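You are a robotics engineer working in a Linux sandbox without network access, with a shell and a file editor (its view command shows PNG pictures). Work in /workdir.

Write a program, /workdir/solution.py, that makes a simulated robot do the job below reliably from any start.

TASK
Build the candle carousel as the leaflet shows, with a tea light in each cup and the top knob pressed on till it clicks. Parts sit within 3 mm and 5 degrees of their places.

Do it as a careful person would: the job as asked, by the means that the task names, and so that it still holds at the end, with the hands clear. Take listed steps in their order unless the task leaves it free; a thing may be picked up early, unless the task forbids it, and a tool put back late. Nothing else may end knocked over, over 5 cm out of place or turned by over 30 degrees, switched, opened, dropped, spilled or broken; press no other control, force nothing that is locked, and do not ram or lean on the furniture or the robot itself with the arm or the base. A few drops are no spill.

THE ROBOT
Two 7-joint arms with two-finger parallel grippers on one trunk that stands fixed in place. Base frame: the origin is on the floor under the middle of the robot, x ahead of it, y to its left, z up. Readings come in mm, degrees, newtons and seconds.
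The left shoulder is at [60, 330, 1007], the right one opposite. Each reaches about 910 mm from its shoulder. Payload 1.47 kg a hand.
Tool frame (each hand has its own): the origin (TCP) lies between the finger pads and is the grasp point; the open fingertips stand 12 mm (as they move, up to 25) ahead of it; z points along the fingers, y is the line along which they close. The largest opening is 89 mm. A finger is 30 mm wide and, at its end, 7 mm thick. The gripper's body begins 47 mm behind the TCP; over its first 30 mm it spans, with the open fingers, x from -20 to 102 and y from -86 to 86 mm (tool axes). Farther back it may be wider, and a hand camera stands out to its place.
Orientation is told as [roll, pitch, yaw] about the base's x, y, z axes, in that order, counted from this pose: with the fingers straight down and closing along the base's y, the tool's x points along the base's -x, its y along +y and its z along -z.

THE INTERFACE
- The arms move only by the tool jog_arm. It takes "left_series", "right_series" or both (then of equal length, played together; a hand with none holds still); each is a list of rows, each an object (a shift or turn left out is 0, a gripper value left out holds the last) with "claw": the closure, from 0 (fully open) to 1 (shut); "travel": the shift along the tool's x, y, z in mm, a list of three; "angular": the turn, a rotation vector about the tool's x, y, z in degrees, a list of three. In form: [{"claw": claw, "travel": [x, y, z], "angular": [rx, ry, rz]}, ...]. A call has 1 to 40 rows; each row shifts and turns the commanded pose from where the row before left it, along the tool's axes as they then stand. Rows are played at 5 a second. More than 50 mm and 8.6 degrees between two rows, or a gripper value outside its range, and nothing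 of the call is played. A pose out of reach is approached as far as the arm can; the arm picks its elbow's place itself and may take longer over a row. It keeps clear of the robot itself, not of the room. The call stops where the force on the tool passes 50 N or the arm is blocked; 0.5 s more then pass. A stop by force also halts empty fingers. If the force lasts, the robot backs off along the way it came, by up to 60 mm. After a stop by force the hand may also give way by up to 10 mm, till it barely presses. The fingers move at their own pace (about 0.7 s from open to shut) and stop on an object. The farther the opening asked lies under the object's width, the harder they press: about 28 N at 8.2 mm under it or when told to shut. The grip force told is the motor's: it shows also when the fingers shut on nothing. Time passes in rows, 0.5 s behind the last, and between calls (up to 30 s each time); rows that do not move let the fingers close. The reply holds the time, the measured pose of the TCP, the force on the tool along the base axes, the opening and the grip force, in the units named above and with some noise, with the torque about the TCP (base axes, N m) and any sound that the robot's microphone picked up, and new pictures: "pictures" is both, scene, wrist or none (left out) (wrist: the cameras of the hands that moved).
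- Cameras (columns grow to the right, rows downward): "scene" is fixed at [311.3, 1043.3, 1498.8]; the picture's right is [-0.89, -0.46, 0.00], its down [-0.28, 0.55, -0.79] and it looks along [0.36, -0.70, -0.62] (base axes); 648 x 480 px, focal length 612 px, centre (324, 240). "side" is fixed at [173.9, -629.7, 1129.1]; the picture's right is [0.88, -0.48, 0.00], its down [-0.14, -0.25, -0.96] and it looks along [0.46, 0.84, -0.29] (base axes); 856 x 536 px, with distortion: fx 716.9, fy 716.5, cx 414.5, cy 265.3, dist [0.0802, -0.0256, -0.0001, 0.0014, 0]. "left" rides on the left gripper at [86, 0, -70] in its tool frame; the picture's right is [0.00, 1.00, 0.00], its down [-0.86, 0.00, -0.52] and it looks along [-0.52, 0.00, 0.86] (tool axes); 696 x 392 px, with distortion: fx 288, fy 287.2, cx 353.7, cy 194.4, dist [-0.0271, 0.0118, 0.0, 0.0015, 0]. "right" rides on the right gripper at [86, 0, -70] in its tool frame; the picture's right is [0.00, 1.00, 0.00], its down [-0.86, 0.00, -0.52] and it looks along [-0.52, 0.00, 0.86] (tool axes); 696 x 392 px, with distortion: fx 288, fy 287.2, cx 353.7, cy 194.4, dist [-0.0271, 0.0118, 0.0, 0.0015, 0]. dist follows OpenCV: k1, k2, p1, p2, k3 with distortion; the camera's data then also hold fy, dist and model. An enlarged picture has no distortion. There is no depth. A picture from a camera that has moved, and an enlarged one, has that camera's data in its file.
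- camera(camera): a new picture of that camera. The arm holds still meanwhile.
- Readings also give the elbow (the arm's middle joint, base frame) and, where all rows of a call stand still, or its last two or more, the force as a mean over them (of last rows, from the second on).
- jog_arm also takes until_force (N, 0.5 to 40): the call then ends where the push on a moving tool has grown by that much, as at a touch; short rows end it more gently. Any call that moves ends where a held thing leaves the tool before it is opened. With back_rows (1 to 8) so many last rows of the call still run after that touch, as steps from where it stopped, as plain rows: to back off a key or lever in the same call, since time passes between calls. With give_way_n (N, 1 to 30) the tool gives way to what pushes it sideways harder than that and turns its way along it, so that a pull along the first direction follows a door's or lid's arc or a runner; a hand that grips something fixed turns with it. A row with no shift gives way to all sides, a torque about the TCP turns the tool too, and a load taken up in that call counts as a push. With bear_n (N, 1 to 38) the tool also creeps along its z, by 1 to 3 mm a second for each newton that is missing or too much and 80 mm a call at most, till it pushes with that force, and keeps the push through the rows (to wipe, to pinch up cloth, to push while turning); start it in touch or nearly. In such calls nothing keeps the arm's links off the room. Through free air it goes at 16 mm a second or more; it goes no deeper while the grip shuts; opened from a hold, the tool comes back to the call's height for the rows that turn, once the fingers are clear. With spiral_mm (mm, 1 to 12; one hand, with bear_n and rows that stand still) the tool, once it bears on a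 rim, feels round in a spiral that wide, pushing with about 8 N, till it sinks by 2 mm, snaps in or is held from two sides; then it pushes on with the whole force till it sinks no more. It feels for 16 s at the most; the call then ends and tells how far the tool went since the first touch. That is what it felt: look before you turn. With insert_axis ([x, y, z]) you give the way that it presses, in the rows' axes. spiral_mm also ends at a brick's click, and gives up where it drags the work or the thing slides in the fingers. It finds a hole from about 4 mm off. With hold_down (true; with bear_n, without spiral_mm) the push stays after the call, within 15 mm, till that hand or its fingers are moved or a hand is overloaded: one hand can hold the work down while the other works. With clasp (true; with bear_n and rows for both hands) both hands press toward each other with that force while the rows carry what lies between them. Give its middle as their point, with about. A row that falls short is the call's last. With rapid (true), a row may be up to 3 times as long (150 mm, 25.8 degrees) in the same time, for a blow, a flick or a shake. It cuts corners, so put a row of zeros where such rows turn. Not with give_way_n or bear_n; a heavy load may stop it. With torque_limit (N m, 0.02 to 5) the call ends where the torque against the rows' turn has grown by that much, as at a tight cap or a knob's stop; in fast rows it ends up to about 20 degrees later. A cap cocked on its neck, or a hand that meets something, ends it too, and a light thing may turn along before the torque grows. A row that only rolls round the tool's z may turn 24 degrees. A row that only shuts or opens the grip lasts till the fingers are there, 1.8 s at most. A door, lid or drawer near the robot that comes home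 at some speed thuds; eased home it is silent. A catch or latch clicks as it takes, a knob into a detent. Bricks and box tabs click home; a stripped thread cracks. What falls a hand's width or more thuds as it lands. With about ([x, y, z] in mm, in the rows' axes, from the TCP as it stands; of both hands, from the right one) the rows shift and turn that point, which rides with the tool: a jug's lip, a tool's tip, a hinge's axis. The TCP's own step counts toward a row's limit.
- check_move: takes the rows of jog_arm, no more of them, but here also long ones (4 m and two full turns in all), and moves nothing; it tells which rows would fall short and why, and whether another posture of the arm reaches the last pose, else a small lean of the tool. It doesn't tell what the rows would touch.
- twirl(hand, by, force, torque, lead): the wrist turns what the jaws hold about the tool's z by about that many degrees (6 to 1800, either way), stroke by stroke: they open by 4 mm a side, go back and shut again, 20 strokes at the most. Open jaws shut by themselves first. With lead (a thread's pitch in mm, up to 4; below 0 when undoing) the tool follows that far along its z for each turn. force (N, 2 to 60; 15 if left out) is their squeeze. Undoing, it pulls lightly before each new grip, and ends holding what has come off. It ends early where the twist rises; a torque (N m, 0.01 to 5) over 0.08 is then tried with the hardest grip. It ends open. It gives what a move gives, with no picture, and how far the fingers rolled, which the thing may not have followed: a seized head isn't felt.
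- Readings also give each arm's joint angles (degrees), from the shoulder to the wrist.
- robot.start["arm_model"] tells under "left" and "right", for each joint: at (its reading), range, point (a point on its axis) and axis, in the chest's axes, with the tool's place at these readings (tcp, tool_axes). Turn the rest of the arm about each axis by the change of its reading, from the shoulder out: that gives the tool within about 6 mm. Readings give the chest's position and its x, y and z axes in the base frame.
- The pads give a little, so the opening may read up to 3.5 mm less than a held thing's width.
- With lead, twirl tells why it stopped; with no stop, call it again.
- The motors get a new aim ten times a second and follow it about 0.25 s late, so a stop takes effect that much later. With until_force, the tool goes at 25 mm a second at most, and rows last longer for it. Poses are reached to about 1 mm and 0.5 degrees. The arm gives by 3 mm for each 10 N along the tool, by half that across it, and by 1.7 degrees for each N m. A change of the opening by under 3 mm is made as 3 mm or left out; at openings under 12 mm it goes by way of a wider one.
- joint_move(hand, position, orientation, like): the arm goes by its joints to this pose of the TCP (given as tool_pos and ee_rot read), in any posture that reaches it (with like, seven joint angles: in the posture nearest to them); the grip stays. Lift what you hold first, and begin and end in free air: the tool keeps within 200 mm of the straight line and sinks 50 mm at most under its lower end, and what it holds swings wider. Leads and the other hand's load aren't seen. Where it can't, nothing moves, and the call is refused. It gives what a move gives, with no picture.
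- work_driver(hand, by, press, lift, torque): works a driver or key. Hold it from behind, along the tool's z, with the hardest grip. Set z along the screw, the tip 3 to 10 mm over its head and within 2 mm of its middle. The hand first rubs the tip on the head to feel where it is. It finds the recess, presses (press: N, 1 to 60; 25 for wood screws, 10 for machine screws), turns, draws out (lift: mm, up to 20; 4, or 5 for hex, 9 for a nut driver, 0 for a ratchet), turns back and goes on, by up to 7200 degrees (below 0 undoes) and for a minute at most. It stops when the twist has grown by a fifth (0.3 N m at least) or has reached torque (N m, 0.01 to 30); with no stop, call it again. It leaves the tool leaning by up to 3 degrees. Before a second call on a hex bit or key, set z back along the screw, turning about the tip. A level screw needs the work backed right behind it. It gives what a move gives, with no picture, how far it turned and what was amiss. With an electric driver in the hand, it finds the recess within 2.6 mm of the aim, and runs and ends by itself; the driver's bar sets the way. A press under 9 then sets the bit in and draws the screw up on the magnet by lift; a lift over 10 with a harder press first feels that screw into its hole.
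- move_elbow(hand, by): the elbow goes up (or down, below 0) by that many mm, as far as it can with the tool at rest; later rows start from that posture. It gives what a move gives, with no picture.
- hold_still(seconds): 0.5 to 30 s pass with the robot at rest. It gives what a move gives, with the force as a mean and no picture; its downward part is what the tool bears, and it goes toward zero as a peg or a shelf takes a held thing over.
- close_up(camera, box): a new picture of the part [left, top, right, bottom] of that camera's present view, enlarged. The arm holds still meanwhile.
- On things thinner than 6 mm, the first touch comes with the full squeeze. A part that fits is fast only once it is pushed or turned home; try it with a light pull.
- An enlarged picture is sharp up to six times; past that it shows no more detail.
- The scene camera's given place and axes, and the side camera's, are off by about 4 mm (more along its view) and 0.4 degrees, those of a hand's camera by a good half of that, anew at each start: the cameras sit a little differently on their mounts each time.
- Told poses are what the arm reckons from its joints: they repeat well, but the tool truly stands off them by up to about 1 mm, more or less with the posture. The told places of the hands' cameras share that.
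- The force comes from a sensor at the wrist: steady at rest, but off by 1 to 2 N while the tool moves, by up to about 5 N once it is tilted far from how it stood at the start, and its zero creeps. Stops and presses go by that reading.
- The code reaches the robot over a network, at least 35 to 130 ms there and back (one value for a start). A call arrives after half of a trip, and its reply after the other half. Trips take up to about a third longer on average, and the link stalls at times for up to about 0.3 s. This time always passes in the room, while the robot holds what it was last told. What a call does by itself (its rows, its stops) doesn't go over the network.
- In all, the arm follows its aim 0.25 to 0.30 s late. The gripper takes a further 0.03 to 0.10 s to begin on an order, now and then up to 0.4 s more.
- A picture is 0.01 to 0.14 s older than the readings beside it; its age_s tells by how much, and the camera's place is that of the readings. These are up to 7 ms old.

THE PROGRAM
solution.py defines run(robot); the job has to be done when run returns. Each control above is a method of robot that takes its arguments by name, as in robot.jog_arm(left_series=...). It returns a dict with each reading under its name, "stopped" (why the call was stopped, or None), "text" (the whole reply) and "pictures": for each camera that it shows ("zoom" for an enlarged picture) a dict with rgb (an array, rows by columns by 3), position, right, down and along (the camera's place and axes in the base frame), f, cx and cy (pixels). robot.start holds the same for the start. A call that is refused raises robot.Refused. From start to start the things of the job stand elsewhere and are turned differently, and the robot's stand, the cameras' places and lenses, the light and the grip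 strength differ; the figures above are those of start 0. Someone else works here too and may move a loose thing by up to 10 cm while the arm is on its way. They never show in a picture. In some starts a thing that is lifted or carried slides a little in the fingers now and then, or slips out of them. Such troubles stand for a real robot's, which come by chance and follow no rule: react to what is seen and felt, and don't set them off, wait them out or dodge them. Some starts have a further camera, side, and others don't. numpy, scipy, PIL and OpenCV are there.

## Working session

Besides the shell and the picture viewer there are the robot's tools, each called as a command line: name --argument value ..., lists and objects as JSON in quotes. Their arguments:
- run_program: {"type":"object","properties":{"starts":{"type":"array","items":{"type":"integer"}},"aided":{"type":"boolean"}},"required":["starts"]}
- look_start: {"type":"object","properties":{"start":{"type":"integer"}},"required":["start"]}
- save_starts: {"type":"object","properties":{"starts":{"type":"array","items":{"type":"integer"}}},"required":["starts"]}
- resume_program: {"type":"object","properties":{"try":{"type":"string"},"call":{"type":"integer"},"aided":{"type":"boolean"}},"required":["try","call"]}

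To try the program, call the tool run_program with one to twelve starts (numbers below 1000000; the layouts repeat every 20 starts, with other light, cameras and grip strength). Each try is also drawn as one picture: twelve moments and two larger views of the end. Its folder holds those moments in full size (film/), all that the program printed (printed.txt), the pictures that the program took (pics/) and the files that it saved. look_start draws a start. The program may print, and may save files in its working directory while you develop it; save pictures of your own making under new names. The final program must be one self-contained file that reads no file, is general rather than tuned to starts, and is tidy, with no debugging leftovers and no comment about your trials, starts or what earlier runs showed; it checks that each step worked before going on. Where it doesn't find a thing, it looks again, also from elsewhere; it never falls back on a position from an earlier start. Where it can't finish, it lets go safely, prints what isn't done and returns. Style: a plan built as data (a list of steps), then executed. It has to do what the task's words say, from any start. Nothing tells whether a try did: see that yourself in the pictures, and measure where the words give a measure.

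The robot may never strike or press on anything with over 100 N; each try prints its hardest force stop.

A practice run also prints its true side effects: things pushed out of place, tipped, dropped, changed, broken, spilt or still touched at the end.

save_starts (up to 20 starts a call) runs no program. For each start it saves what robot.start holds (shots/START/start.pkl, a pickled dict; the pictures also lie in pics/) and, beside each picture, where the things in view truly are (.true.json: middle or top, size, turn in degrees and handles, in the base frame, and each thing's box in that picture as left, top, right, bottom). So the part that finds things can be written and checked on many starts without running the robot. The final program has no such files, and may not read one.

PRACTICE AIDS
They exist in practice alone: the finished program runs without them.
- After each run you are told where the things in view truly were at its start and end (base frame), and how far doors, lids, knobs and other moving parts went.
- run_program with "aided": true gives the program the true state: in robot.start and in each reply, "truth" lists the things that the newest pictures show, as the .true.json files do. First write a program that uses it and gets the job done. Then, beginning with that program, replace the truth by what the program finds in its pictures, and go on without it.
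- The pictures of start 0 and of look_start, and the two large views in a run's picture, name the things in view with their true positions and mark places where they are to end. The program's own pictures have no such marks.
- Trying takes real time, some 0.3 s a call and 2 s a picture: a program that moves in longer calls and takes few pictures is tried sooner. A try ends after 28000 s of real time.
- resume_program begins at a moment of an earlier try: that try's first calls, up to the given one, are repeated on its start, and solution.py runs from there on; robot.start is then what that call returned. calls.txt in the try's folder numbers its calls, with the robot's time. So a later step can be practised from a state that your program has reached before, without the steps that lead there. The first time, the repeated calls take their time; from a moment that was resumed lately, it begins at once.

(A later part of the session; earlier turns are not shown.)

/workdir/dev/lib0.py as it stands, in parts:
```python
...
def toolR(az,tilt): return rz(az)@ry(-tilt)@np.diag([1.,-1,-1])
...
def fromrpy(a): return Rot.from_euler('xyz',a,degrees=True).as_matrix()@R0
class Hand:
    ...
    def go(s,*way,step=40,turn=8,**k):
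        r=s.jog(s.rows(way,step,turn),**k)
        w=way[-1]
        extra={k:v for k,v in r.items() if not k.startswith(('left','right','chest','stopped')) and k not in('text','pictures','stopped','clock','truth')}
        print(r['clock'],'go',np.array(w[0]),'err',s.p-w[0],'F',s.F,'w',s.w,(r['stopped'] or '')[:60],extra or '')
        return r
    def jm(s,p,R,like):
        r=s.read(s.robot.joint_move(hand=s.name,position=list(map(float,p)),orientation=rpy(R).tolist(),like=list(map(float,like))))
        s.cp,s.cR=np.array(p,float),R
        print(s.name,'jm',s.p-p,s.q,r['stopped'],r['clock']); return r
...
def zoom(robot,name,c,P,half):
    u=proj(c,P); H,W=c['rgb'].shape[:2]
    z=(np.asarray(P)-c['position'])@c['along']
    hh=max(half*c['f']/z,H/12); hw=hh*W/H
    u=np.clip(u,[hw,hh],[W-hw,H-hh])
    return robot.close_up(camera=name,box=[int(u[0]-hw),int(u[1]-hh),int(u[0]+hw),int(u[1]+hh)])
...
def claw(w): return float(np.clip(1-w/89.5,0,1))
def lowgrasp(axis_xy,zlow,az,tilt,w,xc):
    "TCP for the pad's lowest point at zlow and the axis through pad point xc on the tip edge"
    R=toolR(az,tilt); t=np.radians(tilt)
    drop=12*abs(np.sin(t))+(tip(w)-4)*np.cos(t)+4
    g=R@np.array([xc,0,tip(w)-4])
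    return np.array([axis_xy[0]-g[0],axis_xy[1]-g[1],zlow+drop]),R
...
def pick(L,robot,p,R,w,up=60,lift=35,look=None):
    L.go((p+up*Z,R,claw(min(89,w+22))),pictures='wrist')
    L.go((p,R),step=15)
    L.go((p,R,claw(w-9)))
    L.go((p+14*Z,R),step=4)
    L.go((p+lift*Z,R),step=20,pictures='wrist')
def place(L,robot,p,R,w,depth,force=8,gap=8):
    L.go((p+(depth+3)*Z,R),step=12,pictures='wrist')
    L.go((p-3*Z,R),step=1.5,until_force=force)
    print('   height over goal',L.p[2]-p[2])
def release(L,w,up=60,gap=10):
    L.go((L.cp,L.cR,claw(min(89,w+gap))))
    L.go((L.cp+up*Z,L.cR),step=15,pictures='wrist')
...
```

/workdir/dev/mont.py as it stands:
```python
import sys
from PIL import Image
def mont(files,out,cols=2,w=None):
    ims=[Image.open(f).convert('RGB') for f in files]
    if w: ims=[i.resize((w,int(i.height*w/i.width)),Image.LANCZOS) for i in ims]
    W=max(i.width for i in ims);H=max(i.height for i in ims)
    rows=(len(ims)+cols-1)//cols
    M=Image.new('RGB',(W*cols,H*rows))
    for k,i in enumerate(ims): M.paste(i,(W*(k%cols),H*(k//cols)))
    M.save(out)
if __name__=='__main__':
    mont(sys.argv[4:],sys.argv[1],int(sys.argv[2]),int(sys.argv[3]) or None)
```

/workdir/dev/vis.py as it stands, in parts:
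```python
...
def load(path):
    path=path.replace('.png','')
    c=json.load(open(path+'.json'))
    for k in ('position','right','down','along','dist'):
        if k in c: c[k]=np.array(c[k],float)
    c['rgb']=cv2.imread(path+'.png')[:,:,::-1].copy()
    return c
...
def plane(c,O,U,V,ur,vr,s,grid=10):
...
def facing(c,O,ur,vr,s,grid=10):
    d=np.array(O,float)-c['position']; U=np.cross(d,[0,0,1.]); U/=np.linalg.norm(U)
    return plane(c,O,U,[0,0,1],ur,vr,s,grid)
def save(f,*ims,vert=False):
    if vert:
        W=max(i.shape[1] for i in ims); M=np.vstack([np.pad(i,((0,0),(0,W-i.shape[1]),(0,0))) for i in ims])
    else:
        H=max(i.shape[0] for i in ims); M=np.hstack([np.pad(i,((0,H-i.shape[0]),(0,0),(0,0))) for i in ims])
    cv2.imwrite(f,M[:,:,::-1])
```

```bash
cd /workdir; cat dev/lib0.py > solution.py; cat >> solution.py <<'E'
def run(robot):
    L=Hand(robot,'left');Rr=Hand(robot,'right')
    side=robot.start['pictures']['side']
    Rr.jm((400,-650,1050),fromrpy([0,0,-45]),Rr.q)
    L.jm((580,330,1000),toolR(0,0),[0,0,0,120,0,60,0])
    V=np.array([480,-50,1090.])
    for src,zl,w,tilt,views in (((578,395,738.),744,8,0,(-28,62)),((600,250,726.),739,18,0,(-28,)),((615,100,726.),737,38,0,(62,)),((705,100,726.),733,43,0,(62,))):
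        src=np.array(src)
        p,R=lowgrasp(src,zl,0,tilt,w,-3 if w==8 else 0)
        L.go(((580,p[1],900),R),(p+100*Z,R))
        L.go((p+55*Z,R,claw(w+22)),pictures='wrist')
        zoom(robot,'left',L.r['pictures']['left'],src+(10,0,10),35)
        pick(L,robot,p,R,w,50,50)
        zoom(robot,'left',L.r['pictures']['left'],src+(10,0,60),35)
        L.go(((560,p[1],1000),R))
        for az in views:
            L.go((V,toolR(az,0)))
            zoom(robot,'side',side,V+toolR(az,0)@[15 if w==8 else 0,0,25],20)
        L.go(((560,p[1],1000),R),(p+50*Z,R))
        place(L,robot,p,R,w,12)
        release(L,w,100)
E
```

```text
(no output)
```

run_program --starts '[0]'

```text
start 0: the program ran to its end; ended at 111 s after 72 calls; force stops 3, the hardest at 58 N; side effects: none; picture: runs/010_start0/film.png
truly, at the start (base frame, mm): carousel post middle [795.0, 95.0, 823.0], turned -90.0 degrees; wooden tree middle [795.0, 17.0, 760.0], turned -90.0 degrees; wooden tree middle [795.0, -47.0, 760.0], turned -90.0 degrees; candle cup middle [705.0, 100.0, 732.0], turned -90.0 degrees; tea light middle [615.0, 100.0, 734.0], turned -90.0 degrees; candle cup middle [705.0, 25.0, 732.0], turned -90.0 degrees; tea light middle [615.0, 25.0, 734.0], turned -90.0 degrees; candle cup middle [705.0, -50.0, 732.0], turned -90.0 degrees; tea light middle [615.0, -50.0, 734.0], turned -90.0 degrees; candle cup middle [705.0, -125.0, 732.0], turned -90.0 degrees; tea light middle [615.0, -125.0, 734.0], turned -90.0 degrees; fan hub middle [695.0, 605.0, 745.0], turned -90.0 degrees; fan blade middle [618.0, 395.0, 742.0], turned 0.0 degrees; fan blade middle [618.0, 463.0, 742.0], turned 0.0 degrees; fan blade middle [618.0, 531.0, 742.0], turned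 0.0 degrees; fan blade middle [748.0, 395.0, 742.0], turned 0.0 degrees
truly, at the end (base frame, mm): carousel post middle [689.0, 153.0, 739.0], turned 75.0 degrees; wooden tree middle [799.0, 17.0, 760.0], turned -90.0 degrees; wooden tree middle [799.0, -47.0, 760.0], turned -90.0 degrees; candle cup middle [704.0, 98.0, 732.0], turned -92.0 degrees; tea light middle [619.0, 98.0, 734.0], turned -89.0 degrees; candle cup middle [709.0, 24.0, 732.0], turned -90.0 degrees; tea light middle [619.0, 24.0, 734.0], turned -90.0 degrees; candle cup middle [709.0, -51.0, 732.0], turned -90.0 degrees; tea light middle [619.0, -51.0, 734.0], turned -90.0 degrees; candle cup middle [709.0, -126.0, 732.0], turned -90.0 degrees; tea light middle [619.0, -126.0, 734.0], turned -90.0 degrees; fan hub middle [696.0, 604.0, 745.0], turned -90.0 degrees; fan blade middle [622.0, 394.0, 745.0], turned 0.0 degrees; fan blade middle [620.0, 462.0, 742.0], turned 0.0 degrees; fan blade middle [620.0, 530.0, 742.0], turned 0.0 degrees; fan blade middle [751.0, 395.0, 742.0], turned 0.0 degrees
4  1.   0.3] F [-0.6 -0.5  0.1] w 37.6  
70.4 go [ 480.  -50. 1090.] err [-2.4  2.1  0.9] F [-0.4  0.  -0.2] w 37.6  
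73.7 go [615.   100.   811.02] err [-0.6  -0.4   1.58] F [-0.1 -0.5  0.6] w 37.6  
74.9 go [615.   100.   776.02] err [-1.7   0.1   1.38] F [-0.1 -0.3 -0.1] w 37.6  
78.1 go [615.   100.   758.02] err [-1.2  -0.4   3.18] F [-2.3  0.   5. ] w 37.6  
   height over goal 0.17531651808178594
79.5 go [615.   100.   758.02] err [-1.3  -0.4   3.08] F [-0.3 -0.4 -0.2] w 48.1  
81.5 go [615.   100.   858.02] err [-2.1   0.6   0.08] F [-0.6 -0.1 -0.6] w 48.1  
83.2 go [705.  100.  856.5] err [-1.5 -0.3  1. ] F [ 0.  -0.3  0. ] w 48.1  
84.2 go [705.  100.  811.5] err [ 9.8 -2.4 29. ] F [ 0.7  0.7 25.9] w 64.0  
85.6 go [705.  100.  806.5] err [13.4 -3.4 31.5] F [-0.3 -0.5 -0.2] w 64.0 stopped in row 1 (left hand): the arm was blocked (hand on s {'stops so far': 1}
87.5 go [705.  100.  756.5] err [33.7 -7.7 69.6] F [-0.6 -0.6 -0.6] w 64.0 stopped in row 6 (left hand): the force on the tool passed i {'stops so far': '2, the hardest at 57 N'}
88.7 go [705.  100.  756.5] err [ 46.3 -10.5  61.5] F [ 0.1 -0.7  0.3] w 34.0 stopped in row 2 (left hand): the force on the tool passed i {'stops so far': '3, the hardest at 58 N'}
92.7 go [705.  100.  770.5] err [ 45.6 -12.1  43.6] F [-0.4 -1.2  1.2] w 34.0 stopped in row 17 (left hand): the force on the tool passed  {'stops so far': '4, the hardest at 58 N'}
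93.9 go [705.  100.  806.5] err [18.4 -7.1  3.9] F [-1.6  0.5 28.1] w 34.0  {'stops so far': '4, the hardest at 58 N'}
96.7 go [ 560.  100. 1000.] err [ -68.1    6.9 -124.6] F [-0.4 -0.7 -0.5] w 34.0  {'stops so far': '4, the hardest at 58 N'}
99.7 go [ 480.  -50. 1090.] err [-103.7   14.3 -162.1] F [-0.2 -0.6 -0.6] w 34.0  {'stops so far': '4, the hardest at 58 N'}
104.2 go [705.  100.  806.5] err [  9.3  -4.  -22. ] F [-0.3 -0.9 -0.4] w 34.0  {'stops so far': '4, the hardest at 58 N'}
105.4 go [705.  100.  771.5] err [27.5 -6.5 -7.3] F [-8.7  2.7 13.1] w 35.9  {'stops so far': '4, the hardest at 58 N'}
107.4 go [705.  100.  753.5] err [ 29.6 -11.   -0.3] F [-1.1 -1.8  0.6] w 35.3 stopped in row 7 (left hand): the force on the tool changed  {'stops so far': '4, the hardest at 58 N'}
   height over goal -3.297276733132321
108.4 go [734.6  89.  753.2] err [0.7 0.2 0.1] F [-0.8 -2.   1.3] w 52.7  {'stops so far': '4, the hardest at 58 N'}
111.2 go [734.6  89.  853.2] err [-50.4  10.9 -15.5] F [-0.3 -1.2 -0.3] w 52.5  {'stops so far': '4, the hardest at 58 N'}
```

```bash
cd /workdir; R=$(ls -d runs/* | tail -1); ls $R/pics/*zoom.png | xargs -n1 basename | xargs; python3 dev/mont.py /tmp/a.png 3 640 $R/pics/*zoom.png; grep -n "w 7\|w 8\.\|w 1[0-9]\|w 6\." $R/printed.txt | head -5
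```

```text
006_zoom.png 013_zoom.png 017_zoom.png 019_zoom.png 029_zoom.png 036_zoom.png 040_zoom.png 050_zoom.png 057_zoom.png 061_zoom.png 071_zoom.png 079_zoom.png 083_zoom.png
7:11.2 go [581.   395.   768.74] err [-0.7   0.    0.16] F [ 0.  -0.6  0.1] w 8.0  
8:12.6 go [581.   395.   782.74] err [-0.1   0.4   0.06] F [0.1 0.  0. ] w 8.0  
9:13.6 go [581.   395.   818.74] err [-1.1   0.2  -0.14] F [ 0.  -0.3  0. ] w 8.0  
10:15.2 go [ 560.  395. 1000.] err [-0.8  0.3 -0.1] F [ 0.5 -0.4 -0.2] w 8.0  
11:18.2 go [ 480.  -50. 1090.] err [1.2 0.1 0.7] F [ 0.1  0.2 -0.3] w 8.0  
```

View /tmp/a.png

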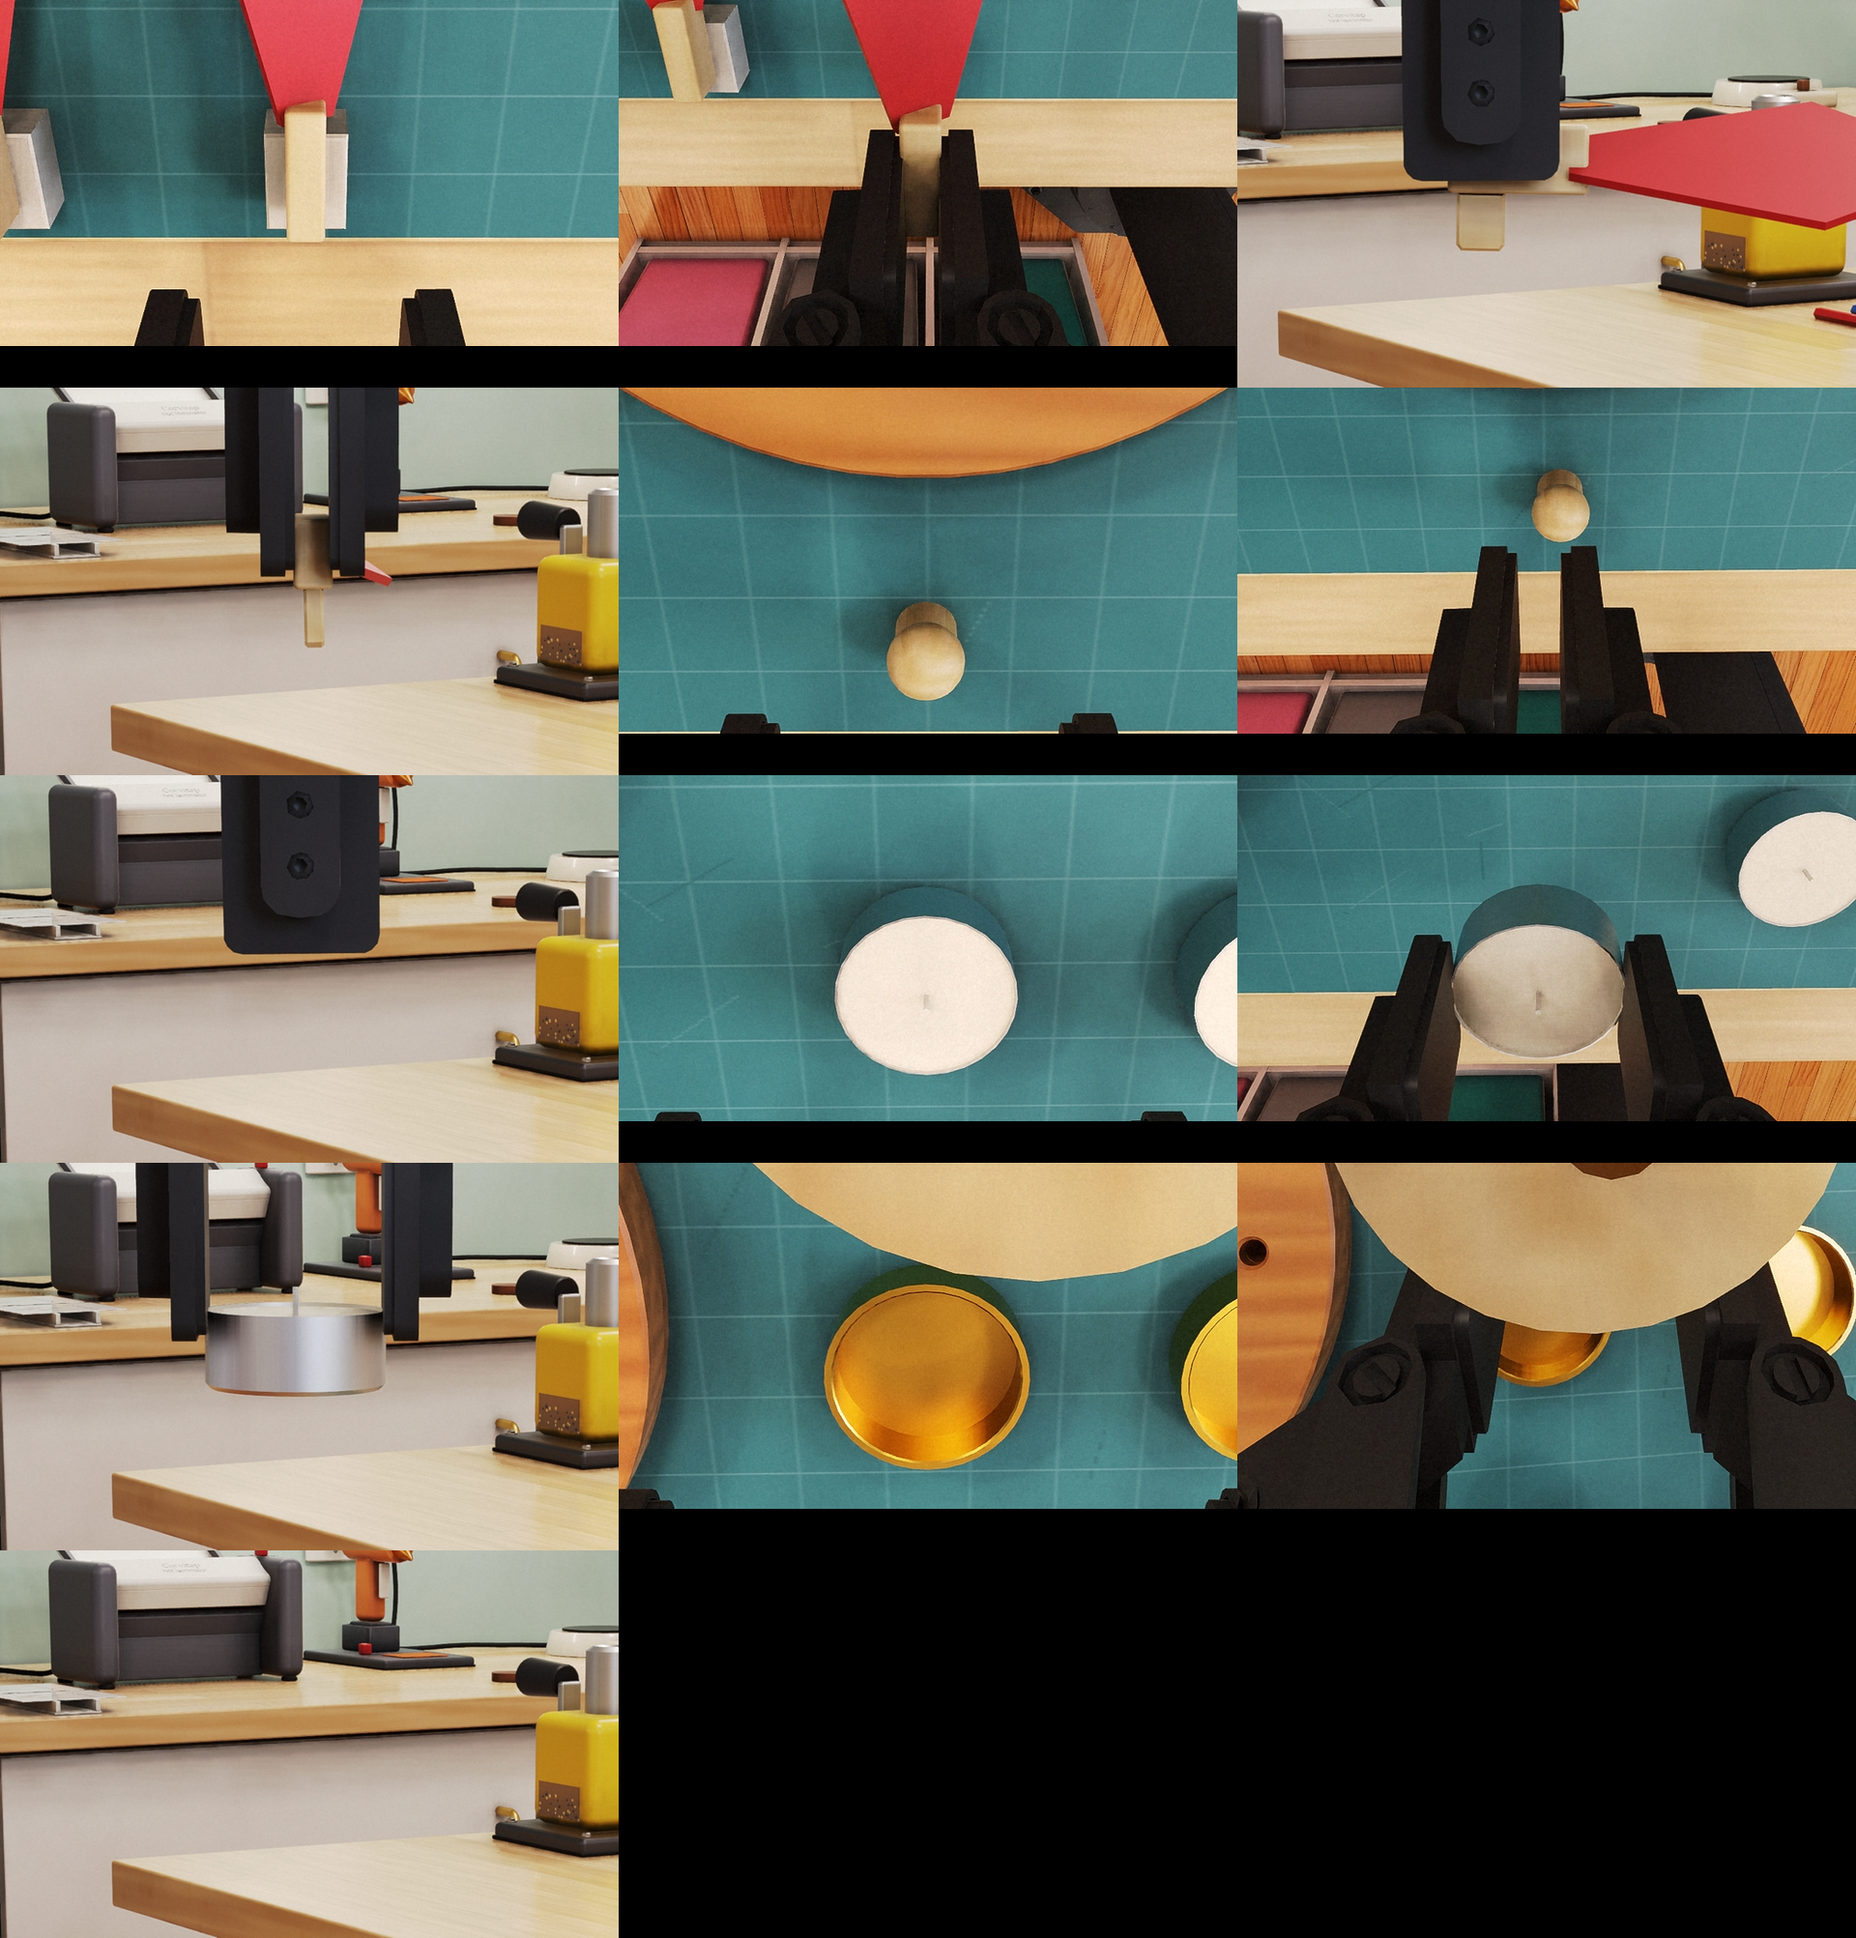

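```bash
cd /workdir; sed -n '14,34p' runs/010_start0/printed.txt | cut -c1-150| sed 's/  */ /g'; cat > /tmp/t.py <<'E'
import sys; sys.path.insert(0,'dev')
from vis import *
P='runs/010_start0/pics/'
V=np.array([480,-50,1090.])
a=facing(load(P+'017_zoom'),V,(-22,80),(-48,0),9,5)
b=facing(load(P+'019_zoom'),V,(-25,25),(-48,0),9,5)
c=facing(load(P+'061_zoom'),V,(-25,25),(-48,0),9,5)
d=facing(load('runs/003_start0/pics/003_zoom'),(598,250,726),(-20,20),(-10,35),11,5)
e=plane(load('runs/004_start0/pics/018_zoom'),(748,463,752),(1,0,0),(0,1,0),(-140,5),(-25,25),9,5)
save('/tmp/a.png',a,b,c);save('/tmp/b.png',d,e)
save('/tmp/a.png',cv2.imread('/tmp/a.png')[:,:,::-1],cv2.imread('/tmp/b.png')[:,:,::-1],vert=True)
E
python3 /tmp/t.py
```

```text
26.6 go [581. 395. 783.74] err [ 0.1 0.2 -0.14] F [ 0.3 -0.2 -0.4] w 8.0 
28.6 go [581. 395. 765.74] err [ 0. 0.1 12.96] F [-0.2 -0.1 0.2] w 8.0 stopped in row 7 (left hand): the force on the tool changed 
 height over goal 9.95870757274895
29.5 go [581. 395.1 778.7] err [0.1 0. 0. ] F [-0.2 0.1 0.2] w 18.1 
31.5 go [581. 395.1 878.7] err [-0.1 -0.2 0.5] F [-0.4 0.1 -0.6] w 18.1 
33.3 go [600. 250. 863.96] err [ 0.2 -0.1 0.14] F [-0.4 -0.2 0.5] w 18.1 
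34.3 go [600. 250. 818.96] err [0.1 0.1 0.14] F [0.1 0. 0.2] w 39.9 
35.2 go [600. 250. 813.96] err [ 0.1 0.1 -0.16] F [-0.1 0. -0.1] w 39.9 
36.6 go [600. 250. 763.96] err [ 0.3 -0.3 0.04] F [-0.1 -0.5 -0.3] w 39.9 
38.7 go [600. 250. 763.96] err [ 3.5 -3.1 8.04] F [ 0.1 -0.5 0.9] w 8.8 stopped in row 1 (left hand): the held thing left the tool; 
39.7 go [600. 250. 777.96] err [-0.3 0.5 -0.16] F [ 0.1 -0.2 -0.3] w 8.8 
40.7 go [600. 250. 813.96] err [-0.3 0.4 -0.46] F [-0.3 -0.1 -0.2] w 8.8 
43.1 go [ 560. 250. 1000.] err [-0.2 2.2 -0.5] F [-0.2 -0.2 0.4] w 8.8 
45.5 go [ 480. -50. 1090.] err [-0.9 3. 1.2] F [0.4 0.1 0.2] w 8.8 
49.7 go [600. 250. 813.96] err [0.1 0.8 0.14] F [ 0.1 -0.2 -0.4] w 8.8 
50.9 go [600. 250. 778.96] err [-0.1 -0.1 0.14] F [ 0.2 0. -0.1] w 8.8 
53.2 go [600. 250. 760.96] err [ 1.1 0.2 12.44] F [-0.1 -0.3 0.2] w 8.8 stopped in row 9 (left hand): the force on the tool changed 
 height over goal 9.440090909165974
54.2 go [601.1 250.2 773.4] err [-1.2 -0.3 -0.1] F [ 0. -0.3 -0.1] w 27.5 
57.0 go [601.1 250.2 873.4] err [-0.9 0.8 -1.1] F [-0.2 -0.2 0. ] w 27.9 
58.8 go [615. 100. 861.02] err [-1.5 0.1 0.38] F [ 0. -0.6 0.4] w 27.9 
```

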